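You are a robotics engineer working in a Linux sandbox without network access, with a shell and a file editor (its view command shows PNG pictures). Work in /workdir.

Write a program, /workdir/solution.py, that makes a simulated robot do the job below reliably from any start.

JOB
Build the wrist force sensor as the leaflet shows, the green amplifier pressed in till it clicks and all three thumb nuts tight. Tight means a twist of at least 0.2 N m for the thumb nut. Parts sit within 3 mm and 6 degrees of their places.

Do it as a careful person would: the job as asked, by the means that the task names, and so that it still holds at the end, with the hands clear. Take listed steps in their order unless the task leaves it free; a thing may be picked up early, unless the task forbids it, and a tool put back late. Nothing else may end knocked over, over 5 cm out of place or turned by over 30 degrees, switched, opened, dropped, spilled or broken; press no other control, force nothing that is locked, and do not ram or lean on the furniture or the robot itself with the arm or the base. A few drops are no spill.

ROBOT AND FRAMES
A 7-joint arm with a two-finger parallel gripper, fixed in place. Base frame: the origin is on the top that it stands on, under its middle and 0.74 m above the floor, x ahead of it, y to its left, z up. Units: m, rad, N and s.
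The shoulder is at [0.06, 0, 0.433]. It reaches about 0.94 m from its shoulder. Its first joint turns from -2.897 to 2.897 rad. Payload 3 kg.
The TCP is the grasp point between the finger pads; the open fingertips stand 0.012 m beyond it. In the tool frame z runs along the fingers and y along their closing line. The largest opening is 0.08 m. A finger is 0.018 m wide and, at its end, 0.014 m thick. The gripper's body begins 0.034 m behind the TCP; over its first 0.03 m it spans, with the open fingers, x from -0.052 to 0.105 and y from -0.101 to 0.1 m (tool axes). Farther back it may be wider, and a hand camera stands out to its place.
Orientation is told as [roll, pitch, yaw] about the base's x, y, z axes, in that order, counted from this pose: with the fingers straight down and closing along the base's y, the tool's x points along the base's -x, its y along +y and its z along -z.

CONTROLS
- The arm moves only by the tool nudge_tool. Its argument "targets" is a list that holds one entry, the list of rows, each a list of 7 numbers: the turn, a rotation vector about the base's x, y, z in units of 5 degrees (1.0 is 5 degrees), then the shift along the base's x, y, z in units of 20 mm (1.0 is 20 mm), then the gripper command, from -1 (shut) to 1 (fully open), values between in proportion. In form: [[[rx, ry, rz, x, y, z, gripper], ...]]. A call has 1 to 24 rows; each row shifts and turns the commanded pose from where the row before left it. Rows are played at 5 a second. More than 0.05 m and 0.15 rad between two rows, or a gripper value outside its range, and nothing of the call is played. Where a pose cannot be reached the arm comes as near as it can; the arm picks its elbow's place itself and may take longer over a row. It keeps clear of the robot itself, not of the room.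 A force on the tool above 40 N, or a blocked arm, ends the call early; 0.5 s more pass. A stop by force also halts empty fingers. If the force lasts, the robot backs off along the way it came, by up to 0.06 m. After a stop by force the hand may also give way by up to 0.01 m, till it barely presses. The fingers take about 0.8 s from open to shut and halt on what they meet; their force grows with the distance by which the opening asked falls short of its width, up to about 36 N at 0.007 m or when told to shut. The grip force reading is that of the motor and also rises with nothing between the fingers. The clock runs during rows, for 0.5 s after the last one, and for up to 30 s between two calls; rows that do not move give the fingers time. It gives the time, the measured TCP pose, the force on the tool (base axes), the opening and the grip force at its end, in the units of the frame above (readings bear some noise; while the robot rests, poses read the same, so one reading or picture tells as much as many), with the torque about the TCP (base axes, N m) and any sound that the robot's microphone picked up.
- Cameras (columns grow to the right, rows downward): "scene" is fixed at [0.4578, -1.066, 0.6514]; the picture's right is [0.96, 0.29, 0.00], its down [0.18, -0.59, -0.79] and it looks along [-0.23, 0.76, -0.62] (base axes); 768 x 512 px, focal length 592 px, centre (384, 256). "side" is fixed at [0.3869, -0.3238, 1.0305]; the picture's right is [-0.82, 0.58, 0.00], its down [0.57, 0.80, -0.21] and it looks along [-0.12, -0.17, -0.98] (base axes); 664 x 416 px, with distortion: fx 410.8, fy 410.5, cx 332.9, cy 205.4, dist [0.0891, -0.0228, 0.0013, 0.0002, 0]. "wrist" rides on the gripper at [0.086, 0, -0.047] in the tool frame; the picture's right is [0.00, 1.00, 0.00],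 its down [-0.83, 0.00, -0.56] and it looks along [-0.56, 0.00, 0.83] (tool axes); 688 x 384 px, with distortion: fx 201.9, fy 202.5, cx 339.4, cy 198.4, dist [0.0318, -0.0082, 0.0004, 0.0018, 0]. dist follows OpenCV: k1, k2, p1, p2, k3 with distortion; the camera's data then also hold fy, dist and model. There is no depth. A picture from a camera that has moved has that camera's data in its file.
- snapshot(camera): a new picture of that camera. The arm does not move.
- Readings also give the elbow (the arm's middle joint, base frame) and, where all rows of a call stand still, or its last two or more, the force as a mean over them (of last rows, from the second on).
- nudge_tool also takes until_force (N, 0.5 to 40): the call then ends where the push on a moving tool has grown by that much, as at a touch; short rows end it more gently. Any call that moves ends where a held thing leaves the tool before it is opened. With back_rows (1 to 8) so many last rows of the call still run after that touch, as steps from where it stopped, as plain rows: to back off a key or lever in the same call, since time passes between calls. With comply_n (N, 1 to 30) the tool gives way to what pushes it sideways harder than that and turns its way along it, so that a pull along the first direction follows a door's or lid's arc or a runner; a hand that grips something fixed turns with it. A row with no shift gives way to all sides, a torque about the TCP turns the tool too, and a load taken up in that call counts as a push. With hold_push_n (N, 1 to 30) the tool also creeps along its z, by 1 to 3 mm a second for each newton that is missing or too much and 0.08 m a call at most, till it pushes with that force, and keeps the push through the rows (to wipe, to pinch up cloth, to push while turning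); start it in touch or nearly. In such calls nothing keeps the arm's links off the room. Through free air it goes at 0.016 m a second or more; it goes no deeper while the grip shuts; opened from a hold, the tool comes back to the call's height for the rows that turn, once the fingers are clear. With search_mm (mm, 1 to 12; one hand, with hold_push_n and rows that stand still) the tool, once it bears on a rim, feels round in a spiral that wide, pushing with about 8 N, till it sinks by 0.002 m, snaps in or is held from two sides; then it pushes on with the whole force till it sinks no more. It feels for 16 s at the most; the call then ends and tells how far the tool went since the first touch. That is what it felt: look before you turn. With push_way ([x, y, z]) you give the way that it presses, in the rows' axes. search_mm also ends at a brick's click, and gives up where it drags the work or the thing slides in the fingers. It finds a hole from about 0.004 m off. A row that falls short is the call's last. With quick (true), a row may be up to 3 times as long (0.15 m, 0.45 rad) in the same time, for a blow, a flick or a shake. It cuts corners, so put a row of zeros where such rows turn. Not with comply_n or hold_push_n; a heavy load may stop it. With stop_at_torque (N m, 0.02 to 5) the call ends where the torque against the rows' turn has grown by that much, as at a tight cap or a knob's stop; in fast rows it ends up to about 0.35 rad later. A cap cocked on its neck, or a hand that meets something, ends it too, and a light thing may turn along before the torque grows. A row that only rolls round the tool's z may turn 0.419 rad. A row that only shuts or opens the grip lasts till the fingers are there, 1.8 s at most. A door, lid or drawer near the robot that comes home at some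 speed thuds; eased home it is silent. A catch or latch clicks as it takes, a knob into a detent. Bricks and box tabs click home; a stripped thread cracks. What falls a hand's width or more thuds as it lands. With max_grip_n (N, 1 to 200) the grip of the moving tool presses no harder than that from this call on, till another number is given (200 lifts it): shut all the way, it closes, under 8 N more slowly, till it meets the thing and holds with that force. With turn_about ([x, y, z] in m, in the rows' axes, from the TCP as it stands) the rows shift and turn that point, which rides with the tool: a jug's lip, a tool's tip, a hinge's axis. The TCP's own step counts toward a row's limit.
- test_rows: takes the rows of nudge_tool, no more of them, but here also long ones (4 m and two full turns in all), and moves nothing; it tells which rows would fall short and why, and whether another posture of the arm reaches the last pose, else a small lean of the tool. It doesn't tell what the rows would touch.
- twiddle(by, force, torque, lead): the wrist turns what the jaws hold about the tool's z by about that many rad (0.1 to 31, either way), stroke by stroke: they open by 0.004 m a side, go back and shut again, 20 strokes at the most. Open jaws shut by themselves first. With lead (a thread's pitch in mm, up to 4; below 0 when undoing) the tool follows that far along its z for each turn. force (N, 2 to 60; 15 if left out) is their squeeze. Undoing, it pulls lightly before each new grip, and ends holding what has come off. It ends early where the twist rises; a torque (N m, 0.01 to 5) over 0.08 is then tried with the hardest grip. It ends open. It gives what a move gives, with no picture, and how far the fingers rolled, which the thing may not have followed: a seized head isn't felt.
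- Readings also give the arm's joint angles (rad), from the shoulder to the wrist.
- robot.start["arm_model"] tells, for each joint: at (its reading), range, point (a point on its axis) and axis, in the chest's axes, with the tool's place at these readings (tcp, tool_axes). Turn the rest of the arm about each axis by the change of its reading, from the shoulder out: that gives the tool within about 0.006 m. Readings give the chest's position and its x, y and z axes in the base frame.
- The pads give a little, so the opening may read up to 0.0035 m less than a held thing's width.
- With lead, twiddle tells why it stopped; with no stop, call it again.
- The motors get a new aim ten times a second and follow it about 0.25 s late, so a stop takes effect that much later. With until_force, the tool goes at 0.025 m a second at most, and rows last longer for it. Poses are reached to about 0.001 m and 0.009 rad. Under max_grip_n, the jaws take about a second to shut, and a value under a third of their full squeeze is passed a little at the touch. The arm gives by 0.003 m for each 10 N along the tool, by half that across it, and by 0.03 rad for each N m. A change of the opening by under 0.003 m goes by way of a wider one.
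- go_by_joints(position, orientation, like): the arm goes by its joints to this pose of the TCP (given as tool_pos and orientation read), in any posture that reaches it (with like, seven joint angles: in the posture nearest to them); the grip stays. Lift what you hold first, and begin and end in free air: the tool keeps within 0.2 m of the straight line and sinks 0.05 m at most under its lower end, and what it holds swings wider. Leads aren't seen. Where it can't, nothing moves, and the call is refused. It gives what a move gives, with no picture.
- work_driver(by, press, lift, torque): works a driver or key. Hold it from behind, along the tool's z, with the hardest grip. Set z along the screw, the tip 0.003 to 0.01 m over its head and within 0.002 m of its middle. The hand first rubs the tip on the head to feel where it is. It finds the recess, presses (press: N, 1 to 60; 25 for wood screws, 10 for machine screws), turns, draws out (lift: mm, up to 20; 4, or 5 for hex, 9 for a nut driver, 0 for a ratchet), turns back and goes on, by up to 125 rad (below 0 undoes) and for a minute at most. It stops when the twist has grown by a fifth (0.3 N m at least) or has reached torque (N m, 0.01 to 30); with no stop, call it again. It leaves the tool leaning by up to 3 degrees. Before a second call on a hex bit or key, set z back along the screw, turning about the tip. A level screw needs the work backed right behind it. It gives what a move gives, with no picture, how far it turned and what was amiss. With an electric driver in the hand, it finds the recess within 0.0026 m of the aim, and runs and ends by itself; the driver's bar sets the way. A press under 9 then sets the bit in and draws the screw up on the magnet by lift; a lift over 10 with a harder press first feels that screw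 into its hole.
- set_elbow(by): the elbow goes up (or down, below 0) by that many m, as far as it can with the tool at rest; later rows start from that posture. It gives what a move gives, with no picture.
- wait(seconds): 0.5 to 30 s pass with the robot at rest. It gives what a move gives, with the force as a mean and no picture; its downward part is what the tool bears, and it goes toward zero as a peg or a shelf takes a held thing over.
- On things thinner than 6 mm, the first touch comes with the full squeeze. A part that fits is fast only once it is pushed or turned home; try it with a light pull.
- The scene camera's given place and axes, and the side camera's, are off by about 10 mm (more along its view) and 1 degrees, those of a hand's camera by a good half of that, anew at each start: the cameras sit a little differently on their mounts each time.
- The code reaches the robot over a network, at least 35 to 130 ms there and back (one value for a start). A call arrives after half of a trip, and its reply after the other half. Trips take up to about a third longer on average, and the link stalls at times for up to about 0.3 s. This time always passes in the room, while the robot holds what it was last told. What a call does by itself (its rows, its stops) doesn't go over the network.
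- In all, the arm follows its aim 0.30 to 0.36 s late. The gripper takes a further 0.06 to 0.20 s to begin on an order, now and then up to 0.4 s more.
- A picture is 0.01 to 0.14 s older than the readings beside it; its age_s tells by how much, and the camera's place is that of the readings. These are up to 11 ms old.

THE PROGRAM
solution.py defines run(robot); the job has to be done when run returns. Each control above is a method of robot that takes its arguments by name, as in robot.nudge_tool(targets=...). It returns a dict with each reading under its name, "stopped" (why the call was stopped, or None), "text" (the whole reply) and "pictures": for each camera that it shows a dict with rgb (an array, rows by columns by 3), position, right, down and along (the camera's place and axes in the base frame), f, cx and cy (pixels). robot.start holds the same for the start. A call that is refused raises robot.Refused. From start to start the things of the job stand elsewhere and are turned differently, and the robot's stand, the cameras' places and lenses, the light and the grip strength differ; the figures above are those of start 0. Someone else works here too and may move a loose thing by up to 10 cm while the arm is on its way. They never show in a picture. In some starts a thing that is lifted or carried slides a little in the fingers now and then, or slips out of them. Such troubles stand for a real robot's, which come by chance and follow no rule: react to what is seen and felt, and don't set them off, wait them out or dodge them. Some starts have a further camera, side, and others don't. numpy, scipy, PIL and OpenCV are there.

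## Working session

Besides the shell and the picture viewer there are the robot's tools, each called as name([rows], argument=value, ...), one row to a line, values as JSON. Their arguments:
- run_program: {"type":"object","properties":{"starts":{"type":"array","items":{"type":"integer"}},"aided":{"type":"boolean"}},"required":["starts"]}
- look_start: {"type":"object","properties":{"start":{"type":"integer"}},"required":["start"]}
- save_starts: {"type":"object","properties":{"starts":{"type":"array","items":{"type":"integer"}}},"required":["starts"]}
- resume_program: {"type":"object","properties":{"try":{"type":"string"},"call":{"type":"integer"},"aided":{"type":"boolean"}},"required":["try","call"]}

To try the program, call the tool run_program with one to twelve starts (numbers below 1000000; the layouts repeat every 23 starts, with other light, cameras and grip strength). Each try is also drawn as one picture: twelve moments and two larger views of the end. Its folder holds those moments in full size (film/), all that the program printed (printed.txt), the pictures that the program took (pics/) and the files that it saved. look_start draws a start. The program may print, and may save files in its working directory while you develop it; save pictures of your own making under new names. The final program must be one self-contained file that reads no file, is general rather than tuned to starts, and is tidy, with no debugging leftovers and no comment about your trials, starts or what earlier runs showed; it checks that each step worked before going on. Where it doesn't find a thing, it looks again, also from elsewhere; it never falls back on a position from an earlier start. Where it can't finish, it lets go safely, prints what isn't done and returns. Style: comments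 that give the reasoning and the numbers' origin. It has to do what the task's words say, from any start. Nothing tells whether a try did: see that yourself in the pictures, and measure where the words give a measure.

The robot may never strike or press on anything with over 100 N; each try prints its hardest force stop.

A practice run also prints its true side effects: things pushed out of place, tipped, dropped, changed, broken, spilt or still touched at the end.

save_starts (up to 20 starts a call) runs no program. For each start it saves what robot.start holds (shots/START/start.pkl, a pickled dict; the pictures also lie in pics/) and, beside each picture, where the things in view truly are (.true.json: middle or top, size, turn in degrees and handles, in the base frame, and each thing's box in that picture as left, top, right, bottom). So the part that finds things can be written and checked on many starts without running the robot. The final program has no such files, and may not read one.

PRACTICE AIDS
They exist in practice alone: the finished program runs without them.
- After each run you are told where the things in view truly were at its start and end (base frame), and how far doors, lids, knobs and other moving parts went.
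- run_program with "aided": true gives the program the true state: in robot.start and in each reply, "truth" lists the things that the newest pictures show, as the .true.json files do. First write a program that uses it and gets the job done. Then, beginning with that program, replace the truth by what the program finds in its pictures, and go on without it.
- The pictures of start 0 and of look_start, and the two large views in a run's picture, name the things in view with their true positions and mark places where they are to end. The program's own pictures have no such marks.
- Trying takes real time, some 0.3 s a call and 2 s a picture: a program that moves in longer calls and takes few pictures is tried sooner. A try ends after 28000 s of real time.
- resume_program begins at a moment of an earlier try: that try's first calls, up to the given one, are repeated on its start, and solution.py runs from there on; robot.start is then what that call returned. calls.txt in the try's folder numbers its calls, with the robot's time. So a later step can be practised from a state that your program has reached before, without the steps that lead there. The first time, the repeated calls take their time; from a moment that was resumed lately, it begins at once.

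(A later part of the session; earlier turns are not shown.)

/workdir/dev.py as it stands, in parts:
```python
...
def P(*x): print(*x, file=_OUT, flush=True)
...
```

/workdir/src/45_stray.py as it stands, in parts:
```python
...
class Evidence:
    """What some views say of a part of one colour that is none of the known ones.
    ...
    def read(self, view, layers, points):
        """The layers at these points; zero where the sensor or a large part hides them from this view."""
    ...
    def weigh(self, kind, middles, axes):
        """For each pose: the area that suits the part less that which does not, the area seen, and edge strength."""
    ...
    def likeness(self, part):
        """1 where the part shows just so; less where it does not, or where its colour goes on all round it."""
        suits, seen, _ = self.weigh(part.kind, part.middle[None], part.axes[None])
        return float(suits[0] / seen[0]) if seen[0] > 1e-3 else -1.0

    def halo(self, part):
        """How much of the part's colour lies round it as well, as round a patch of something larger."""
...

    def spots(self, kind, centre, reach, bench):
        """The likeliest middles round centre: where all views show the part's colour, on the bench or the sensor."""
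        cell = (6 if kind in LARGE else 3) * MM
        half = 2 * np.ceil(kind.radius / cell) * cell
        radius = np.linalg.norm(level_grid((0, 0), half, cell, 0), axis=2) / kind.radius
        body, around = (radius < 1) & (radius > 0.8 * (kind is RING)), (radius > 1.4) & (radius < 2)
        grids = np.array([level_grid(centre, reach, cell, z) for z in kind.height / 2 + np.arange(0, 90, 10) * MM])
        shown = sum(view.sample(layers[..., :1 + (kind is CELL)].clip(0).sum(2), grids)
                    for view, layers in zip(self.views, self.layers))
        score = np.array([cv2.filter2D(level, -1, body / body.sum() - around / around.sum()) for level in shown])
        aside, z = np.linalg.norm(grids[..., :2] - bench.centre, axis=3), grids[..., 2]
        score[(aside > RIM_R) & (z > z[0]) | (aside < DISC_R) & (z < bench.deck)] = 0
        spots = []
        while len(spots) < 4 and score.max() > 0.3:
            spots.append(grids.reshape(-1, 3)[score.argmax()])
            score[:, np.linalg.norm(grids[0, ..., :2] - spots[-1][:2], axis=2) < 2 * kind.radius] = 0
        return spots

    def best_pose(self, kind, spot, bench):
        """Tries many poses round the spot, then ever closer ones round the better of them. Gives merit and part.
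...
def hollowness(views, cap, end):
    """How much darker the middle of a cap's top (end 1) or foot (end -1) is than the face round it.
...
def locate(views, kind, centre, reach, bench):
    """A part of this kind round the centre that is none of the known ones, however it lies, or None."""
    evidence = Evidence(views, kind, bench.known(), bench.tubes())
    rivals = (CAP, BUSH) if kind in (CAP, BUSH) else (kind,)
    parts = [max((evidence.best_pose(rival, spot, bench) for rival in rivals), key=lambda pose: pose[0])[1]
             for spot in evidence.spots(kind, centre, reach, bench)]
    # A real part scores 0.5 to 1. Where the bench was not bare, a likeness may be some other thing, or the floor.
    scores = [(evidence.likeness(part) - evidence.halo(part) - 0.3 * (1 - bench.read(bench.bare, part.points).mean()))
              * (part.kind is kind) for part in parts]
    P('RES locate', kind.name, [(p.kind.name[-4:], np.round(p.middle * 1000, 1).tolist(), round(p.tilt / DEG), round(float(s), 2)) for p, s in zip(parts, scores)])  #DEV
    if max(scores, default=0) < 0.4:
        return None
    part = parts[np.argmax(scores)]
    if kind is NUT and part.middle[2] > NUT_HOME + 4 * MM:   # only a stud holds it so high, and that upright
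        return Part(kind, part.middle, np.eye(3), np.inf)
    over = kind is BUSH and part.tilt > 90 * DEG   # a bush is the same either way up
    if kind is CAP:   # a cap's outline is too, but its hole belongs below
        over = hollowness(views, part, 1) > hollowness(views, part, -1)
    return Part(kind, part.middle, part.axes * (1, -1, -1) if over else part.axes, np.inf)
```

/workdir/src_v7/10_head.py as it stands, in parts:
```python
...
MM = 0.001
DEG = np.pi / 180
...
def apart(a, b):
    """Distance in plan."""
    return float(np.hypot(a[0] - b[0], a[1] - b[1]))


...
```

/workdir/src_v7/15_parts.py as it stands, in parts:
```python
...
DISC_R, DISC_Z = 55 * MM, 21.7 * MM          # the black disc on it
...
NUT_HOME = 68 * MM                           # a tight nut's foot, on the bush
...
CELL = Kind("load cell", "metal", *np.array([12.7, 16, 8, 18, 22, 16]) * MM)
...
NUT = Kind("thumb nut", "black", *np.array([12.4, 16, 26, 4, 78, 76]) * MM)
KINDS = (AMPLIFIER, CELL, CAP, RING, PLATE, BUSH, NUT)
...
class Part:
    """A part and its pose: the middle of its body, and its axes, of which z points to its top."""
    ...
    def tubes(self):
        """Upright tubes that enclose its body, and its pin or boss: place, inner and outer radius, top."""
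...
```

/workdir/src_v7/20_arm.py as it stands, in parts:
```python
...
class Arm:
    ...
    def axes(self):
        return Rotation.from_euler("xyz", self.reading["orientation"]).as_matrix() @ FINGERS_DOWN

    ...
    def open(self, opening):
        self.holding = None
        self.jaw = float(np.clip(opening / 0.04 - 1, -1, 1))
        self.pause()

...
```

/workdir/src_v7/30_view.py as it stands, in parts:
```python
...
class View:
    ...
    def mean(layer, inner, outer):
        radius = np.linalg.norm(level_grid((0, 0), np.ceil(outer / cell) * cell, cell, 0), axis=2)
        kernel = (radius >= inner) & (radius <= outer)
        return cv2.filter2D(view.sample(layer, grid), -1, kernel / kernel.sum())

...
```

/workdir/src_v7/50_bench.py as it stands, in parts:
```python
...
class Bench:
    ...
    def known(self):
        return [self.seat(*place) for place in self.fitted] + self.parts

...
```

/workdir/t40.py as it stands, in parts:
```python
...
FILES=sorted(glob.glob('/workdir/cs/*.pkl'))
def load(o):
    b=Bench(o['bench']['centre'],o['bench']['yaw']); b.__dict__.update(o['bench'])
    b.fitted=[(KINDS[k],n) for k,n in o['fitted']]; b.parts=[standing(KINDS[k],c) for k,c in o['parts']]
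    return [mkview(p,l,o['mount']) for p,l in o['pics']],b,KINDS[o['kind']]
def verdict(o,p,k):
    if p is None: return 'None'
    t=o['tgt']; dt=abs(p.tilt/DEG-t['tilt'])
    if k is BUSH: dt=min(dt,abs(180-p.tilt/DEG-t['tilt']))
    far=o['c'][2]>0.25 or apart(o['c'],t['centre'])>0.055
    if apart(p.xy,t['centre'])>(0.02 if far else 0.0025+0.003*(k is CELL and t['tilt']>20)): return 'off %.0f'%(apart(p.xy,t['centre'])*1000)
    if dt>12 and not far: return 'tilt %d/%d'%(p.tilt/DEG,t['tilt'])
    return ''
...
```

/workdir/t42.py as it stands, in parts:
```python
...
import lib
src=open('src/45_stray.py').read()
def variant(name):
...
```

```bash
cd /workdir && sed -n 1,260p src/70_build.py
```

```text
# ---------------------------------------------------------------- the work

SURVEY_Z = 0.31                # TCP heights for a wide view, over the leaflet,
CLOSE_Z = HOVER_Z + 10 * MM    # and for a close one, over the studs
TOUCH = 5                      # N; a guarded move ends at this push, well above the 0.5 N of noise
LIGHT, FIRM = 15, 200          # N of grip: enough for the small parts, and all there is
TIGHT = 0.2                    # N m, as the task asks; the wrist reads it to about 0.03
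STROKE = 4.0                   # rad; the last joint has 5.7
ATTEMPTS = 12                  # for each part; standing a fallen one up takes up to three

# The parts whose tops the fingers can reach, and the heights at which they feel them in a sound build.
TOPS = {CELL: 41 * MM, CAP: 46.5 * MM, NUT: 84.5 * MM}


def hand_yaws(seat, held):
    """The hand's yaws that suit a part's seat and leave the fingers room between the studs."""
    if seat.kind is RING:   # the inner finger goes down between a stud and a cell
        return seat.yaw + np.add.outer(THIRDS, (-28 * DEG, 28 * DEG)).ravel() + np.copysign(90 * DEG, held.middle[1])
    if seat.kind is PLATE:
        return seat.yaw + THIRDS - held.moved(np.zeros(3), FINGERS_DOWN).yaw
    if seat.kind is NUT:    # any will do, but these leave the last joint a long first stroke
        return polar(seat.xy)[1] + np.array([2.2, 1.6])
    return seat.yaw + np.array([0, np.pi])


def sits(part, seat):
    """Whether a located part is in its seat. One that is caught on the way in is 4 mm too high at least."""
    near = apart(part.xy, seat.xy) < (6 if seat.kind is NUT else 3) * MM
    return near and part.tilt < 20 * DEG and part.middle[2] < seat.middle[2] + 2.5 * MM


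class Builder:
    def __init__(self, robot):
        self.robot = robot
        self.arm = Arm(robot)
        self.mount = np.zeros(6)
        self.bench = None
        self.held = None   # the part in the fingers, in the tool's frame

    # ------------------------------------------------------------ getting about and looking

    def travel(self, p, axes, joints):
        """Goes high enough that the fingertips, or a held part, 33 mm under the TCP, pass over all on the way."""
        ceiling = self.bench.ceiling(self.arm.aim, p) if self.bench else 0
        z = max(TRAVEL_Z, ceiling + (0.045 if self.held else 0.02))
        return joints is not None and self.arm.travel(p, axes, joints, z)

    def look(self):
        """A picture from the hand. It may be older than the pose given with it, so the arm rests first."""
        arm = self.arm
        arm.call("wait", seconds=0.5)
        picture = self.robot.snapshot(camera="wrist")["pictures"]["wrist"]
        return View(picture, self.mount, arm.at + arm.axes @ (11 * MM, 0, TIP + 2 * MM))

    def look_round(self, xy, z):
        """Four views, a quarter turn apart, each from a little to one side. Those near a wall are left out."""
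        views = []
        xy = SHOULDER + min(polar(xy)[0], 0.7) * heading(polar(xy)[1])   # the upright hand reaches 0.8 m
        turns = np.array([-90, 0, 90, 180]) * DEG
        asides = [0.08] * 4 if z == SURVEY_Z else [0.04, -0.04] * 2
        for turn, aside in zip(turns if self.arm.joints[6] > -0.8 else turns[::-1], asides):
            yaw = polar(xy)[1] + turn
            place, axes = gate(point(xy + aside * heading(yaw + 90 * DEG), z)), attitude(yaw)
            if self.bench:
                hand = hand_points(0.08) @ axes.T + place
                if self.bench.read(self.bench.clutter, hand).max() > 0.12:
                    continue
                place[2] += max(0, self.bench.lift_needed(hand, 10 * MM))
            if self.travel(place, axes, self.arm.kinematics.posture([place], axes)):
                views.append(self.look())
        return views

    def flange_places(self):
        """Where the flange may be: by the fixed cameras, or else by the hand's, from where the arm began."""
        def likeliest(views):
            guesses = sorted((guess for view in views for guess in flange_guesses(view)), key=lambda guess: -guess[0])
            return [xy for score, xy in guesses if score > 1][:2]   # of 1.4 at best; other dark things get less

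        yield from likeliest(View(picture) for name, picture in self.robot.start["pictures"].items() if name != "wrist")
        yield from likeliest(self.look_round(self.arm.kinematics.tcp[:2], SURVEY_Z))

    def survey(self):
        """Measures the flange and the hand's camera, lists the parts, and maps what else stands about."""
        self.arm.rise(SURVEY_Z)
        for guess in self.flange_places():
            self.arm.kinematics.open_side = polar(guess)[1]
            try:
                views = self.look_round(guess, SURVEY_Z)
                centre = calibrate(views, guess)[0]
                views += self.look_round(centre, CLOSE_Z)
                centre, yaw, self.mount = calibrate(views, centre)
            except Trouble:
                continue
            self.bench = Bench(centre, yaw)
            for view in views:
                self.bench.notice(view)
            for view in views:   # glare on the bench may pass for metal in one view
                self.bench.forget_gone(view)
            self.bench.map_clutter(views)
            P('RES flange', np.round(centre * 1000, 2), np.degrees(yaw), np.round(self.mount * 1000, 1))  #DEV
            P('RES parts', len(self.bench.parts), [(p.kind.name[-4:], np.round(p.xy * 1000).tolist()) for p in self.bench.parts])  #DEV
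            return
        raise Trouble("the flange is not to be found")

    def seek(self, kind, near=None):
        """Tries to list one more part of this kind, however it lies: close by first, then all over the kit."""
        bench = self.bench
        if near is not None and apart(near, bench.centre) < RIM_R:   # what went wrong may have shifted the sensor
            self.follow_flange()
        reach, angle = polar(bench.centre)
        places = [] if near is None else [(near, True), (near, False)]
        places += [(SHOULDER + reach * heading(angle + aside / reach), False) for aside in (0, 0.18, -0.18)]
        for xy, close in places:
            part = None
            for last in (False, False, True):
                aloft = kind in LARGE or apart(xy, bench.centre) < 0.1   # it may lie on top of the studs
                views = self.look_round(xy, CLOSE_Z + 0.04 * aloft if close else SURVEY_Z)
                for view in views:
                    bench.forget_gone(view)
                if len(views) > 1:   # else there is no room to look closer, and the last sight has to do
                    part = locate(views, kind, xy, 0.2 if close else 0.33, bench)
                if part is None:
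                    break
                if last or close and apart(part.xy, xy) < 0.05:
                    bench.parts.append(part)
                    truth_of(self, part)  #DEV
                    return
                xy, close = part.xy, True

    def look_at_sensor(self):
        """A view down on the sensor, from 45 mm past it so that the fingers are out of the way."""
        arm = self.arm
        arm.move(point(self.bench.centre + 0.045 * heading(yaw_and_lean(arm.aim_axes)[0]), arm.aim[2]))
        return self.look()

    def follow_flange(self):
        """The flange stands loose, so it is measured anew, from all sides, whenever its place is in doubt."""
        bench = self.bench
        views = self.look_round(bench.centre, TRAVEL_Z)
        if len(views) > 1:
            rough = bench.rough_centre(views)
            if apart(rough, bench.centre) > 0.02:
                views += self.look_round(rough, TRAVEL_Z)
            bench.centre, bench.yaw = bench.better_place(views) or (bench.centre, bench.yaw)

    # ------------------------------------------------------------ taking, carrying and putting down

    def choose(self, kind, yaw):
        """The next part of this kind and its grasp, or else a neighbour that leaves the fingers no room there.

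        One that has fallen comes first, as it may be in the way.
        """
        bench = self.bench
        if not any(part.kind is kind for part in bench.parts):
            self.seek(kind)
        wanted = sorted((part for part in bench.parts if part.kind is kind),
                        key=lambda part: (part.stands, apart(part.xy, bench.centre)))
        if not wanted:
            raise Trouble(f"the {kind.name} is not to be found")
        gaps = {part: apart(part.xy, wanted[0].xy) - part.kind.radius - kind.radius for part in bench.parts}
        neighbours = [part for part in sorted(gaps, key=gaps.get) if part.kind is not kind and gaps[part] < 0.05]
        for part in wanted + neighbours:
            grasp = plan_grasp(bench, self.arm, part, yaw)
            if grasp:
                return part, grasp
        raise Trouble(f"the hand cannot get at the {kind.name}")

    def approach(self, part, grasp):
        """Comes over the part and measures it. Gives the part and its grasp, or None if that has failed."""
        arm, bench, kind = self.arm, self.bench, part.kind
        for _ in range(3):
            P('RES plan', kind.name, np.round(part.middle * 1000, 1), round(part.tilt / DEG), np.degrees([grasp.yaw, grasp.lean]).round(), round(grasp.opening, 4), round(grasp.cost, 2), grasp.joints.round(1))  #DEV
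            arm.open(grasp.opening)
            if not self.travel(grasp.hover, grasp.axes, grasp.joints):
                bench.failed.append(grasp)
                return None
            if not part.stands:   # it has just been located, from all sides
                return part, grasp
            view = self.look()
            bench.notice(view)
            listed = [other for other in bench.parts if other.kind is kind and apart(other.xy, part.xy) < 0.02]
            bench.parts = [other for other in bench.parts if other not in listed]
            seen = measure(view, listed[0]) if listed else None
            if seen is None:
                if bench.short_of(kind):
                    self.seek(kind, part.xy)
                return None
            bench.parts.append(seen)
            part, last, grasp = seen, grasp, plan_grasp(bench, arm, seen, grasp.yaw)
            if grasp is None:
                return None
            if np.linalg.norm(grasp.hover - last.hover) < 15 * MM and abs(wrap(grasp.yaw - last.yaw)) < 50 * DEG:
                return part, grasp
        return None

    def take(self, part, grasp):
        """Goes down round the part and grips it. Tells whether the fingers have met something of its width."""
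        arm, kind = self.arm, part.kind
        self.bench.parts.remove(part)
        arm.open(grasp.opening)
        if arm.move(grasp.hover, grasp.axes) and arm.move(grasp.tcp, step=0.005, until_force=TOUCH):
            arm.grip(FIRM if kind in LARGE else LIGHT)
            P('RES grip', kind.name, round(arm.width * 1000, 1), round(grasp.width * 1000, 1), arm.reading['finger_force'])  #DEV
            if abs(arm.width + 0.7 * MM - grasp.width) < 2.8 * MM:   # the pads give a little
                arm.holding = arm.width
                held = part.moved(-arm.axes.T @ arm.at, arm.axes.T)
                middle = held.middle * (1, 0, 1)   # the fingers have drawn it between them
                middle[1] = np.copysign(RING_WALL, held.middle[1]) if kind is RING else 0
                self.held = Part(kind, middle, held.axes)
                return True
            arm.open(grasp.opening)
        self.bench.failed.append(grasp)
        arm.move(grasp.hover, grasp.axes)
        self.seek(kind, part.xy)
        return False

    def rake(self, part, rake):
        """Draws a part along and finds it again. The push is light, so that the sensor stays put."""
        arm = self.arm
        self.bench.parts.remove(part)
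        self.bench.failed.append(rake)
        if arm.move(rake.hover, rake.axes) and arm.move(rake.tcp, step=0.005, until_force=TOUCH):
            arm.pause(8, hold_push_n=3)
            P('RES rake', np.round((arm.at - rake.tcp) * 1000, 1), arm.force)  #DEV
            arm.shift(rake.stroke, step=0.003, hold_push_n=3, until_force=3 * TOUCH)
            P('RES raked', np.round(rake.stroke * 1000), np.round((arm.at - rake.tcp) * 1000, 1), arm.force, arm.reading['stopped'])  #DEV
        arm.rise(TRAVEL_Z)
        self.seek(part.kind, part.xy)

    def let_go(self):
        arm = self.arm
        self.held = None
        arm.open(arm.width + 7 * MM)
        arm.move(point(arm.aim, max(arm.aim[2] + 0.03, TRAVEL_Z)), step=0.015)

    def lift(self):
        """Draws the held part clear along the fingers, the way they came, and brings the arm into its plain posture."""
        arm, kinematics, kind = self.arm, self.arm.kinematics, self.held.kind
        clear = arm.aim + arm.aim_axes[:, 2] / arm.aim_axes[2, 2] * (RING.height + margin_for(kind))
        limit = TOUCH * (1 + (kind in LARGE))   # the plate weighs 2 N; 6 N at a stud would tip the sensor
        # A mere rub ends a pull too. What ends four of them is held fast, and is not to be forced.
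        if all(not arm.move(clear, step=0.005, until_force=limit) and arm.reading["stopped"] for _ in range(4)):
            raise Dropped
        plain = kinematics.unrolled(arm.joints) if rolled(arm.joints) else None
        if plain is not None:
            poses = [kinematics.forward(joints)[:2] for joints in np.linspace(arm.joints, plain, 12)]
            points = np.array([p + load_points(arm, self.held) @ axes.T for p, axes in poses])
            arm.rise(min(TRAVEL_Z, arm.aim[2] + self.bench.lift_needed(points, margin_for(kind) + 6 * MM).max()))
        arm.unroll()

    def carry(self, goals):
        """Takes the held part to above the first of these poses that it can: by a low way, or else a high one."""
        arm = self.arm
        for tcp, axes in goals:
            way = low_way(self.bench, arm, self.held, tcp, axes)
            P('RES way', way and (len(way), [round(p[2] * 1000) for p, _ in way]))  #DEV
            if way:
                if arm.move(*way[0], step=0.015) and arm.follow(way, step=0.026):
```

```bash
cd /workdir && sed -n 260,510p src/70_build.py; cat e1.txt; ps aux | grep t40 | head
```

```text
                if arm.move(*way[0], step=0.015) and arm.follow(way, step=0.026):
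                    return tcp, axes
                break
        for tcp, axes in goals:
            above = point(tcp, TRAVEL_Z)
            P('RES high way')  #DEV
            if self.travel(above, axes, arm.kinematics.posture((above, tcp), axes)):
                return tcp, axes
        raise Trouble(f"the arm finds no way with the {self.held.kind.name}")

    def put_down(self):
        """Sets the held part down on a free spot, as nearly upright as the hand can lean. Gives it as it is put."""
        arm = self.arm
        self.lift()
        places = islice(resting_places(self.bench, arm, self.held), 6)
        tcp, _ = self.carry([(place.tcp, place.axes) for place in places])
        P('RES put down', np.round(tcp * 1000), np.degrees(yaw_and_lean(_)).round())  #DEV
        if arm.move(tcp + 6 * MM * UP, step=0.005, until_force=TOUCH):   # the bench is hard, so the rest goes slowly
            arm.move(tcp - 4 * MM * UP, step=0.001, until_force=TOUCH)
        part = self.held.moved(arm.at, arm.axes)
        self.let_go()
        return part

    # ------------------------------------------------------------ fitting

    def insert(self, seat):
        """Carries the held part to its seat and sets it in. Tells whether it has gone in."""
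        arm, kind = self.arm, seat.kind

        def goals():
            yaws = sorted(hand_yaws(seat, self.held), key=lambda yaw: abs(wrap(yaw - yaw_and_lean(arm.aim_axes)[0])))
            return [(seat.middle - attitude(yaw) @ self.held.middle, attitude(yaw)) for yaw in yaws]

        self.lift()
        tcp, axes = self.carry(goals())
        if kind is PLATE:   # held by its round boss, it may have turned in the fingers
            self.held = plate_in_hand(self.look(), self.held, arm.at, arm.axes)
            tcp, axes = goals()[0]
            arm.move(point(tcp, arm.aim[2]), axes)
        entry = tcp + (kind.entry - kind.seat + 5 * MM) * UP
        if arm.move(entry, step=0.005, until_force=TOUCH):
            arm.settle(entry)
            arm.move(point(arm.aim, tcp[2] - 3 * MM), step=0.002, until_force=TOUCH)
        P('RES down', kind.name, np.round((arm.at - tcp) * 1000, 2), arm.force, arm.snapped)  #DEV
        if not arm.snapped if kind is AMPLIFIER else arm.at[2] > tcp[2] + 1.4 * MM:
            arm.grip(FIRM)
            arm.pause(hold_push_n=20 if kind is AMPLIFIER else 10, search_mm=4)
            P('RES search', kind.name, np.round((arm.at - tcp) * 1000, 2), arm.force, arm.snapped)  #DEV
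        if kind is AMPLIFIER:
            return arm.snapped
        # A part may have slid down the fingers by over 3 mm; one that is caught on a rim is 6 mm short.
        return -3 * MM < arm.at[2] - tcp[2] < 4.5 * MM and (kind is not NUT or self.start_thread())

    def stroke(self):
        """Turns the nut as far as the last joint lets it. Gives that angle, or None if the nut has come to a stop."""
        arm = self.arm
        angle = np.clip(arm.kinematics.high[6] - 0.6 - arm.joints[6], 0.1, STROKE)
        return angle if arm.roll(angle, 0.4, stop_at_torque=0.08) else None

    def start_thread(self):
        """Gives the nut its first turn. Tells whether the thread has caught it, which a light pull shows."""
        arm = self.arm
        arm.grip(LIGHT)
        self.stroke()
        start, z = arm.aim, arm.at[2]
        # The joints stick by 1 mm, which is 3 N, so the pull goes on till the nut holds or has clearly risen.
        for rise in np.arange(1.5, 7) * MM:
            arm.move(point(start, z + rise), step=0.001, still=3)
            caught = arm.force[2] < -2.5
            P('RES pull', round(rise * 1000, 1), round((arm.at[2] - z) * 1000, 1), arm.force)  #DEV
            if caught or arm.at[2] > z + 2.5 * MM:
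                break
        arm.move(start)
        return caught

    def grip_nut(self, force):
        self.arm.grip(force)
        if self.arm.width < NUT.width - 4 * MM:
            raise Dropped

    def regrip(self, p, force):
        """Opens, turns the hand back, and takes the nut again with the TCP at p."""
        arm = self.arm
        arm.open(NUT.width + 5 * MM)
        arm.roll(arm.kinematics.low[6] + 0.9 - arm.joints[6], 0.4)
        arm.move(p, attitude(yaw_and_lean(arm.aim_axes)[0]))
        self.grip_nut(force)

    def run_down(self):
        """Runs the held nut down its stud, stroke by stroke. Tells whether it has come to a stop."""
        arm = self.arm
        axis, z = arm.at[:2], arm.at[2]
        lowest = NUT_HOME + NUT.height / 2 + self.held.middle[2]
        for _ in range(20):   # it is 6.5 turns from the stud's tip to the bush
            self.regrip(point(axis, max(z, lowest)), LIGHT)
            angle = self.stroke()
            if angle is None:
                return True
            z -= angle / (2 * np.pi) * PITCH * MM
            axis = (axis + arm.at[:2]) / 2   # while they grip, the fingers are drawn to the nut's axis
        return False

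    def is_home(self, seat):
        """Feels a part's top with the shut fingers, where no slip can mislead. If it is down, so is all under it."""
        arm = self.arm
        top = point(seat.xy, TOPS[seat.kind] + TIP)
        arm.open(0)
        arm.move(top + 10 * MM * UP, step=0.005, until_force=TOUCH)
        arm.move(top - 3 * MM * UP, step=0.002, until_force=TOUCH)
        height = arm.at[2] - top[2]
        P('RES top', seat.kind.name, round(height * 1000, 2), arm.force)  #DEV
        arm.rise(TRAVEL_Z)
        return abs(height) < 2 * MM

    def attempt(self, kind, number):
        """One go at a step. Tells whether the part is in the sensor; if not, it is on the list again."""
        arm, bench, seat = self.arm, self.bench, self.bench.seat(kind, number)
        seated = [part for part in bench.parts if part.kind is kind and sits(part, seat)]
        if seated and kind is not NUT and (kind is not AMPLIFIER or arm.snapped):
            bench.parts.remove(seated[0])
            bench.fitted.append((kind, number))
            return True
        found = self.approach(*self.choose(kind, hand_yaws(seat, None)[0] if kind is NUT else seat.yaw))
        if not found:
            return False
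        part, grasp = found
        if grasp.stroke is not None:
            self.rake(part, grasp)
            return False
        if not self.take(part, grasp):
            return False
        on_stud = kind is NUT and part in seated
        if not part.stands and not on_stud:   # it has to be stood up first
            self.seek(part.kind, self.put_down().xy)
            return False
        if part.stands and (grasp.lean != 0 or part.kind is not kind):   # it goes where the hand can be upright
            part = self.put_down()
            bench.parts.append(standing(part.kind, part.xy, part.yaw))
            return False
        if not (self.start_thread() if on_stud else self.insert(seat)):
            part = self.put_down()
            self.follow_flange()
            # Another one may have fallen into the seat, or lain there and been pushed.
            bench.parts = [other for other in bench.parts if other.kind is not kind or apart(other.xy, seat.xy) > 0.03]
            self.seek(kind, part.xy)
            if bench.short_of(kind):
                self.seek(kind, seat.xy)
            return False
        down = kind is not NUT or self.run_down()
        self.let_go()
        down = down and (kind not in TOPS or self.is_home(seat))
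        view = self.look_at_sensor()
        P('RES shows', seat.kind.name, round(Evidence([view], seat.kind).likeness(seat), 2))  #DEV
        if not down or kind is not NUT and Evidence([view], kind).likeness(seat) <= 0:
            self.seek(kind, seat.xy)
            return False
        bench.fitted.append((kind, number))
        if bench.better_place([view]):
            self.follow_flange()
        return True

    def install(self, kind, number):
        for _ in range(ATTEMPTS):
            try:
                if self.attempt(kind, number):
                    P('RES fitted', kind.name, number, self.arm.reading['time'])  #DEV
                    return
            except Dropped:
                P('RES DROPPED', kind.name, np.round(self.arm.at * 1000), self.arm.reading['time'])  #DEV
                lost = self.held.kind
                self.let_go()
                self.seek(lost, self.arm.at[:2])
        raise Trouble(f"the {kind.name} would not go in")

    # ------------------------------------------------------------ tightening

    def twist(self, torque):
        """Turns the gripped nut slowly, by two of its twelve flats. Tells whether it has resisted with this torque."""
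        arm = self.arm
        if arm.joints[6] > arm.kinematics.high[6] - 1.7:
            self.regrip(arm.at, FIRM)
        # The stop counts from the torque at the start, and a grip that is not square on the flats has one.
        arm.roll(1.1, 0.05, stop_at_torque=max(torque - arm.reading["torque"][2], 0.05))
        P('RES twist', torque, bool(arm.reading["stopped"]), arm.reading["torque"][2], np.degrees(arm.reading["orientation"][2]).round(), nut_yaws(self))  #DEV
        return "torque" in (arm.reading["stopped"] or "") or arm.reading["torque"][2] > torque

    def tighten(self, number):
        """Tightens a nut that is on its stud. Tells whether it has withstood the twist asked from the first.

        Then it is turned on for a margin. A weak grip slips before that, having driven the nut as far as it can.
        """
        arm, seat = self.arm, self.bench.seat(NUT, number)
        tcp, axes = point(seat.xy, NUT_HOME + NUT.grip + TIP), attitude(hand_yaws(seat, None)[0])
        above, twists = point(tcp, TRAVEL_Z), None
        arm.open(NUT.width + 10 * MM)
        if (self.travel(above, axes, arm.kinematics.posture((above, tcp), axes))
                and arm.move(tcp, step=0.005, until_force=TOUCH)):
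            with suppress(Dropped):
                self.grip_nut(FIRM)
                twists = next((count for count in range(12) if self.twist(TIGHT + 0.03)), None)
                if not self.twist(TIGHT + 0.15):
                    self.twist(TIGHT + 0.15)
        self.let_go()
        if twists is None or self.bench.better_place([self.look_at_sensor()]):
            self.follow_flange()
        P('RES tightened', number, twists, arm.reading['time'], nut_yaws(self))  #DEV
        return twists == 0

    def tighten_all(self):
        """Goes round the nuts till all are found tight.

        The plate rocks on the cells, so each nut eases the one before it, by up to half of that one's
        twist at first and by much less in each further lap. Hence there are three laps at least.
        """
        for lap in range(6):
            if all([self.tighten(number) for number in range(3)]) and lap >= 2:
                return
        raise Trouble("the thumb nuts have not shown the twist asked")

    def leave(self):
        """Puts down whatever is still held, and takes the hand clear."""
        arm = self.arm
        with suppress(Trouble, Dropped):
            if self.held:
                self.put_down()
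        with suppress(Dropped):
            if arm.holding:   # there is no better place for it than right here
                arm.move(point(arm.aim, 0), step=0.005, until_force=TOUCH)
        if self.held:
            self.let_go()
        arm.withdraw(0.2)


def run(robot):
    robot = _Rec(robot)  #DEV
    builder = Builder(robot)
    builder = dev_builder(robot)  #DEV
    try:
        builder.survey()
        for step in STEPS:
            builder.install(*step)
        builder.tighten_all()
    except (Trouble, robot.Refused) as trouble:
        left = STEPS[len(builder.bench.fitted) if builder.bench else 0:]
        print(f"Not done, as {trouble}:", *(f"{kind.name} {number + 1}," for kind, number in left), "tightening.")
    builder.leave()
    twist_check(builder)  #DEV
12 32_start21 232 load cell [0.322, -0.304, 0.029] 0 z0.14 d0.00 off 4
agent     2221  0.0  0.0   4320  2640 ?        S    13:52   0:00 grep t40
```

```bash
cd /workdir && cat t69.py; cat lib.py | head -30; cat final.sh; cat mk.sh; sleep 330; cat e1.txt
```

```text
from t40 import *
lib.P=print
ims=[]
for i in map(int,sys.argv[1:]):
    o=pickle.load(open(FILES[i],'rb')); views,b,k=load(o); t=o['tgt']
    ims.append(np.hstack([crop(v,t['centre'],30,4) for v in views]+[np.zeros((240,240,3),np.uint8)]*(4-len(views))))
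    p=locate(views,k,o['c'][:2],0.2,b)
    if t['tilt']<5:
        q=standing(k,t['centre'],0,t['foot_top_z'][0]); e=Evidence(views,k,b.known(),b.tubes())
        print(i,'true',t['centre'],'likeness',round(e.likeness(q),2),'halo',round(e.halo(q),2))
cv2.imwrite('v/a.png',np.vstack(ims))
import glob,pickle,json,time,sys
exec(''.join(open(f).read() for f in sorted(glob.glob('/workdir/src/*.py'))))
from mont import mont
P=print
def start(i): return pickle.load(open(f'/workdir/shots/{i}/start.pkl','rb'))
def calls(run):
    f=open(f'/workdir/runs/{run}/calls.pkl','rb'); out=[pickle.load(f)]
    while True:
        try: out.append(pickle.load(f))
        except (EOFError,pickle.UnpicklingError): return out
def bgr(v): return np.ascontiguousarray(v.rgb[:,:,::-1]).astype(np.uint8)
FLT={i:(0.235,-0.395) for i in range(23)}; FLT.update({2:(.395,.235),19:(.395,.235),18:(.345,.285),6:(.395,.185),4:(.355,-.285),9:(.355,-.285),21:(.355,-.285)})
def snaps(run):
    out=[]; last=None
    for c in calls(run)[1:]:
        if c[0]=='snapshot': out.append((c[2]['pictures'][c[1]['camera']],last,c[2].get('truth')))
        elif isinstance(c[2],dict) and 'tool_pos' in c[2]: last=c[2]
    return out
def mkview(p,last,mount):
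    axes=Rotation.from_euler('xyz',last['orientation']).as_matrix()@FINGERS_DOWN
    return View(p,mount,np.array(last['tool_pos'])+axes@(11*MM,0,TIP+2*MM))
def numbered(run):
    out={}; last=None
    for n,c in enumerate(calls(run)[1:],1):
        if c[0]=='snapshot': out[n]=(c[2]['pictures'][c[1]['camera']],last,c[2].get('truth'))
        elif isinstance(c[2],dict) and 'tool_pos' in c[2]: last=c[2]
    return out
def survey(run):
    views=[mkview(p,l,np.zeros(6)) for p,l,t in snaps(run)[:8]]
    c,yaw,m=calibrate(views,np.array(FLT[int(run.split('start')[1])%23]))
cd /workdir; cat src/*.py | grep -v '#DEV$' > solution.py; python -m py_compile solution.py
python - <<'P'
import ast,re,collections
s=open('/workdir/solution.py').read(); t=ast.parse(s)
for i,l in enumerate(s.split('\n'),1):
    if len(l)>120 or l!=l.rstrip(): print('line',i,len(l),l[:60])
use=collections.Counter()
for n in ast.walk(t):
    if isinstance(n,ast.Name) and isinstance(n.ctx,ast.Load): use[n.id]+=1
    if isinstance(n,ast.Attribute) and isinstance(n.ctx,ast.Load): use[n.attr]+=1
for n in ast.walk(t):
    names=[]
    if isinstance(n,(ast.FunctionDef,ast.ClassDef)): names=[n.name]
    if isinstance(n,ast.Name) and isinstance(n.ctx,ast.Store): names=[n.id]
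    if isinstance(n,ast.Attribute) and isinstance(n.ctx,ast.Store): names=[n.attr]
    if isinstance(n,(ast.Import,ast.ImportFrom)): names=[a.asname or a.name for a in n.names]
    for x in names:
        if not use[x] and x not in('_','__init__','run'): print('unused',x,n.lineno)
for f in ast.walk(t):
    if isinstance(f,ast.FunctionDef):
        loads={n.id for n in ast.walk(f) if isinstance(n,ast.Name) and isinstance(n.ctx,ast.Load)}
        for x in {n.id for n in ast.walk(f) if isinstance(n,ast.Name) and isinstance(n.ctx,ast.Store)}|{a.arg for a in f.args.args}:
            if x not in loads and x not in('_','self'): print('unused local',x,f.name)
print(len(s.split('\n')),'lines', re.findall(r'\bP\(|truth|open\(["\']|DEV',s))
P
cd /workdir; cat src/*.py dev.py > solution.py
python - "$1" <<'P'
import pickle,sys
S={i:pickle.load(open(f'/workdir/shots/{i}/start.pkl','rb'))['tool_pos'] for i in range(23)}
open('/workdir/solution.py','a').write(open('/workdir/inject.py').read().replace('__STARTS__',repr(S)).replace('__INJECT__',sys.argv[1] or '{}'))
P
python -m py_compile solution.py
12 32_start21 232 load cell [0.322, -0.304, 0.029] 0 z0.14 d0.00 off 4
29 32_start21 980 thumb nut [0.38, -0.309, 0.061] 0 z0.15 d0.00 tilt 167/0
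37 32_start21 1236 thumb nut [0.389, -0.315, 0.061] 0 z0.15 d0.00 tilt 179/0
73 33_start10 676 load cap [0.282, -0.416, 0.028] 0 z0.14 d0.01 tilt 71/0
```

```bash
cd /workdir && python t69.py 29 37 73 126 139 157 2>&1 | cut -c1-400; cat e1.txt
```

```text
RES locate thumb nut [(' nut', [379.6, -309.7, 61.4], 0, 0.65), (' nut', [379.5, -310.3, 65.8], 168, 0.65), (' nut', [376.2, -307.7, 66.2], 93, 0.54), (' nut', [423.2, -267.0, 14.4], 105, -0.52)]
29 true [0.38, -0.309, 0.061] likeness 0.99 halo 0.32
RES locate thumb nut [(' nut', [388.4, -315.7, 61.0], 0, 0.69), (' nut', [364.8, -280.6, 66.0], 77, -0.65), (' nut', [414.3, -313.6, 30.7], 77, -0.21), (' nut', [388.0, -315.6, 65.7], 180, 0.7)]
37 true [0.389, -0.315, 0.061] likeness 0.97 halo 0.25
RES locate load cap [(' cap', [281.2, -415.6, 28.1], 1, 0.92), (' cap', [278.4, -415.8, 36.2], 68, 0.53), (' cap', [281.7, -415.9, 29.1], 72, 0.97), (' cap', [259.7, -403.5, 65.9], 93, -0.63)]
RES hollow 1 [-0.25 -0.21]
RES hollow -1 []
73 true [0.282, -0.416, 0.028] likeness 0.94 halo 0.0
RES locate load cell [('cell', [363.2, 254.7, 24.5], 1, 0.33), ('cell', [414.1, 299.7, 15.3], 4, -0.46), ('cell', [395.5, 194.6, 25.2], 1, -0.28), ('cell', [391.2, 297.3, 22.2], 11, -0.44)]
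126 true [0.362, 0.254, 0.029] likeness 0.63 halo 0.34
RES locate load cell [('cell', [347.6, -244.4, 29.6], 1, 0.38), ('cell', [370.1, -334.1, 25.7], 8, -0.26), ('cell', [305.2, -307.1, 24.1], 0, -0.56), ('cell', [368.5, -336.3, 24.2], 1, -0.33)]
139 true [0.347, -0.245, 0.035] likeness 0.73 halo 0.36
RES locate preload bush [('bush', [323.2, -354.4, 9.7], 90, 0.96)]
12 32_start21 232 load cell [0.322, -0.304, 0.029] 0 z0.14 d0.00 off 4
29 32_start21 980 thumb nut [0.38, -0.309, 0.061] 0 z0.15 d0.00 tilt 167/0
37 32_start21 1236 thumb nut [0.389, -0.315, 0.061] 0 z0.15 d0.00 tilt 179/0
73 33_start10 676 load cap [0.282, -0.416, 0.028] 0 z0.14 d0.01 tilt 71/0
95 33_start21 354 tool plate [0.461, -0.312, 0.035] 25 z0.14 d0.00 off 3
```

```bash
cd /workdir && pkill -f t40.py; cat > t70.py <<'E'
from t40 import *
out={}
for i,f in enumerate(FILES):
    if i%2!=int(sys.argv[1]): continue
    o=pickle.load(open(f,'rb')); views,b,k=load(o)
    e=Evidence(views,k,b.known(),b.tubes()); L=[]
    for s,spot in enumerate(e.spots(k,o['c'][:2],0.2 if o['c'][2]<0.25 else 0.33,b)):
        for r in ((CAP,BUSH) if k in (CAP,BUSH) else (k,)):
            m,p=e.best_pose(r,spot,b)
            su,se,ed=e.weigh(r,p.middle[None],p.axes[None])
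            L.append(dict(s=s,kind=KINDS.index(r),merit=float(m),middle=p.middle,axes=p.axes,like=e.likeness(p),halo=float(e.halo(p)),bare=float(b.read(b.bare,p.points).mean()),suits=float(su[0]),seen=float(se[0]),edges=float(ed[0]),hol=(hollowness(views,p,1),hollowness(views,p,-1)) if r is CAP else None))
    out[i]=dict(L=L,tgt=o['tgt'],c=o['c'],kind=o['kind'],centre=b.centre,run=o['run'],n=o['n'])
pickle.dump(out,open(f'cand{sys.argv[1]}.pkl','wb'))
E
(OMP_NUM_THREADS=1 python t70.py 0 & OMP_NUM_THREADS=1 python t70.py 1; wait) 2>&1 | tail; ls -la cand*
```

```text
-rw-r--r-- 1 agent agent 126611 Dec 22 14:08 cand0.pkl
-rw-r--r-- 1 agent agent 119822 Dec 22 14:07 cand1.pkl
```

```bash
cd /workdir && cat > t71.py <<'E'
from t40 import *
C={**pickle.load(open('cand0.pkl','rb')),**pickle.load(open('cand1.pkl','rb'))}
def ev(name,rule,cellhalo,show=True,key=lambda c:c['merit']):
    bad=[]
    for i in sorted(C):
        o=C[i]; k=KINDS[o['kind']]; L=o['L']
        if rule==0: keep=[c for c in L if all(key(c)>=key(d) for d in L if d['s']==c['s'])]
        else: keep=[c for c in L if all(key(c)>=key(d) for d in L if d['s']==c['s'] or apart(c['middle'],d['middle'])<k.radius)]
        sc=[(c['like']-c['halo']*(cellhalo if k is CELL and apart(c['middle'],o['centre'])<DISC_R else 1)-0.3*(1-c['bare']))*(c['kind']==o['kind']) for c in keep]
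        p=None
        if max(sc,default=0)>=0.4:
            c=keep[np.argmax(sc)]; p=Part(k,c['middle'],c['axes'])
            if k is NUT and p.middle[2]>NUT_HOME+4*MM: p=Part(k,p.middle,np.eye(3))
            over=k is BUSH and p.tilt>90*DEG
            if k is CAP: over=c['hol'][0]>c['hol'][1]
            if over: p=Part(k,p.middle,p.axes*(1,-1,-1))
        v=verdict(o,p,k)
        if v: bad.append((i,k.name[-4:],v))
    print(name,len(bad),bad)
ev('old',0,1); ev('halo',0,0.5); ev('both',1,0.5); ev('both0',1,0)
ev('key2',1,0.5,key=lambda c:c['like']*c['edges'])
E
python t71.py
```

```text
old 18 [(12, 'cell', 'off 4'), (29, ' nut', 'tilt 167/0'), (37, ' nut', 'tilt 179/0'), (73, ' cap', 'tilt 71/0'), (95, 'late', 'off 3'), (105, ' nut', 'tilt 20/90'), (108, ' nut', 'off 255'), (114, ' nut', 'tilt 11/90'), (122, ' nut', 'tilt 153/0'), (126, 'cell', 'None'), (128, 'cell', 'None'), (135, ' cap', 'None'), (139, 'cell', 'None'), (141, 'cell', 'None'), (143, 'cell', 'None'), (144, 'cell', 'None'), (164, 'bush', 'off 87'), (165, 'bush', 'off 94')]
halo 12 [(12, 'cell', 'off 4'), (29, ' nut', 'tilt 167/0'), (37, ' nut', 'tilt 179/0'), (73, ' cap', 'tilt 71/0'), (95, 'late', 'off 3'), (105, ' nut', 'tilt 20/90'), (108, ' nut', 'off 255'), (114, ' nut', 'tilt 11/90'), (122, ' nut', 'tilt 153/0'), (135, ' cap', 'None'), (164, 'bush', 'off 87'), (165, 'bush', 'off 94')]
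both 9 [(12, 'cell', 'off 4'), (95, 'late', 'off 3'), (105, ' nut', 'tilt 20/90'), (108, ' nut', 'off 255'), (114, ' nut', 'tilt 11/90'), (122, ' nut', 'tilt 153/0'), (135, ' cap', 'None'), (164, 'bush', 'off 87'), (165, 'bush', 'off 94')]
both0 9 [(12, 'cell', 'off 4'), (95, 'late', 'off 3'), (105, ' nut', 'tilt 20/90'), (108, ' nut', 'off 255'), (114, ' nut', 'tilt 11/90'), (122, ' nut', 'tilt 153/0'), (135, ' cap', 'None'), (164, 'bush', 'off 87'), (165, 'bush', 'off 94')]
key2 13 [(12, 'cell', 'off 4'), (73, ' cap', 'tilt 71/0'), (95, 'late', 'off 3'), (97, 'bush', 'None'), (99, 'bush', 'None'), (105, ' nut', 'tilt 20/90'), (108, ' nut', 'off 255'), (114, ' nut', 'tilt 11/90'), (122, ' nut', 'tilt 153/0'), (162, 'bush', 'off 411'), (164, 'bush', 'off 87'), (165, 'bush', 'off 94'), (171, 'bush', 'off 411')]
```

```bash
cd /workdir && python - <<'E'
import re
s=open('src/45_stray.py').read()
old=s[s.index("    parts = [max((evidence.best_pose"):s.index("    P('RES locate'")]
new='''    poses = [(spot, *evidence.best_pose(rival, spot, bench))
             for spot in evidence.spots(kind, centre, reach, bench) for rival in rivals]
    # Of the poses that explain one and the same thing, only the best counts.
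    parts = [part for spot, merit, part in poses
             if not any(more > merit and (at is spot or apart(part.xy, other.xy) < kind.radius)
                        for at, more, other in poses)]
    scores = [evidence.score(part, bench) * (part.kind is kind) for part in parts]
'''
s=s.replace(old,new)
s=s.replace('''    def spots(self, kind''','''    def score(self, part, bench):
        """0.5 to 1 for a real part. Where the bench was not bare, a likeness may be some other thing, or the floor."""
        amid_metal = part.kind is CELL and apart(part.xy, bench.centre) < DISC_R   # the rim and studs make a halo
        bare = bench.read(bench.bare, part.points).mean()
        return self.likeness(part) - self.halo(part) / (1 + amid_metal) - 0.3 * (1 - bare)

    def spots(self, kind''')
open('src/45_stray.py','w').write(s)
E
python t69.py 105 108 114 122 135 164 2>&1 | cut -c1-400; python - <<'E'
import pickle
C={**pickle.load(open('/workdir/cand0.pkl','rb')),**pickle.load(open('/workdir/cand1.pkl','rb'))}
for i in (105,108,114,122,135,164): print(i,C[i]['tgt']['centre'],C[i]['tgt']['tilt'],C[i]['c'].round(3),C[i]['centre'].round(3))
E
```

```text
RES locate thumb nut [(' nut', [218.4, -411.6, 10.7], 21, 0.86), (' nut', [383.9, -571.5, 12.0], 42, 0.59), (' nut', [214.8, -546.1, 12.3], 51, -0.52), (' nut', [268.6, -583.9, 11.9], 40, -0.83)]
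RES locate thumb nut [(' nut', [490.5, -413.7, 12.5], 90, 0.8), (' nut', [556.7, -496.9, 12.9], 85, -0.65), (' nut', [292.5, -252.4, 18.6], 22, 0.81), (' nut', [506.3, -492.2, 8.6], 4, -0.98)]
RES locate thumb nut [(' nut', [498.1, -167.4, 9.7], 12, 0.86), (' nut', [387.4, -245.9, 64.8], 0, -1.0), (' nut', [616.2, 6.8, 12.7], 88, 0.19), (' nut', [533.7, 4.4, 12.7], 88, -0.85)]
RES locate thumb nut [(' nut', [314.9, -212.5, 12.7], 154, 0.81), (' nut', [358.0, -274.3, 65.8], 84, -0.5), (' nut', [390.4, -260.6, 67.3], 91, -0.86), (' nut', [353.7, -328.0, 66.1], 80, -0.93)]
122 true [0.316, -0.212, 0.008] likeness 0.92 halo 0.13
RES locate load cap [('bush', [352.8, 174.7, 10.2], 94, 0.0), (' cap', [359.1, 194.7, 37.7], 87, -0.75), (' cap', [357.2, 218.1, 64.2], 89, -0.97)]
RES locate preload bush [('bush', [388.9, -298.4, 60.5], 179, 0.96), ('bush', [322.7, -354.4, 10.0], 92, 0.88), (' cap', [422.2, -308.0, 10.5], 112, -0.0)]
105 [0.217, -0.41, 0.013] 90 [ 0.219 -0.413  0.105] [ 0.355 -0.285]
108 [0.491, -0.413, 0.013] 90 [ 0.491 -0.413  0.105] [ 0.355 -0.285]
114 [0.498, -0.168, 0.013] 90 [ 0.498 -0.165  0.105] [ 0.355 -0.285]
122 [0.316, -0.212, 0.008] 0 [ 0.358 -0.243  0.145] [ 0.355 -0.285]
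135 [0.351, 0.173, 0.009] 90 [0.372 0.197 0.145] [0.396 0.235]
164 [0.323, -0.355, 0.01] 90 [ 0.39  -0.297  0.145] [ 0.355 -0.284]
```

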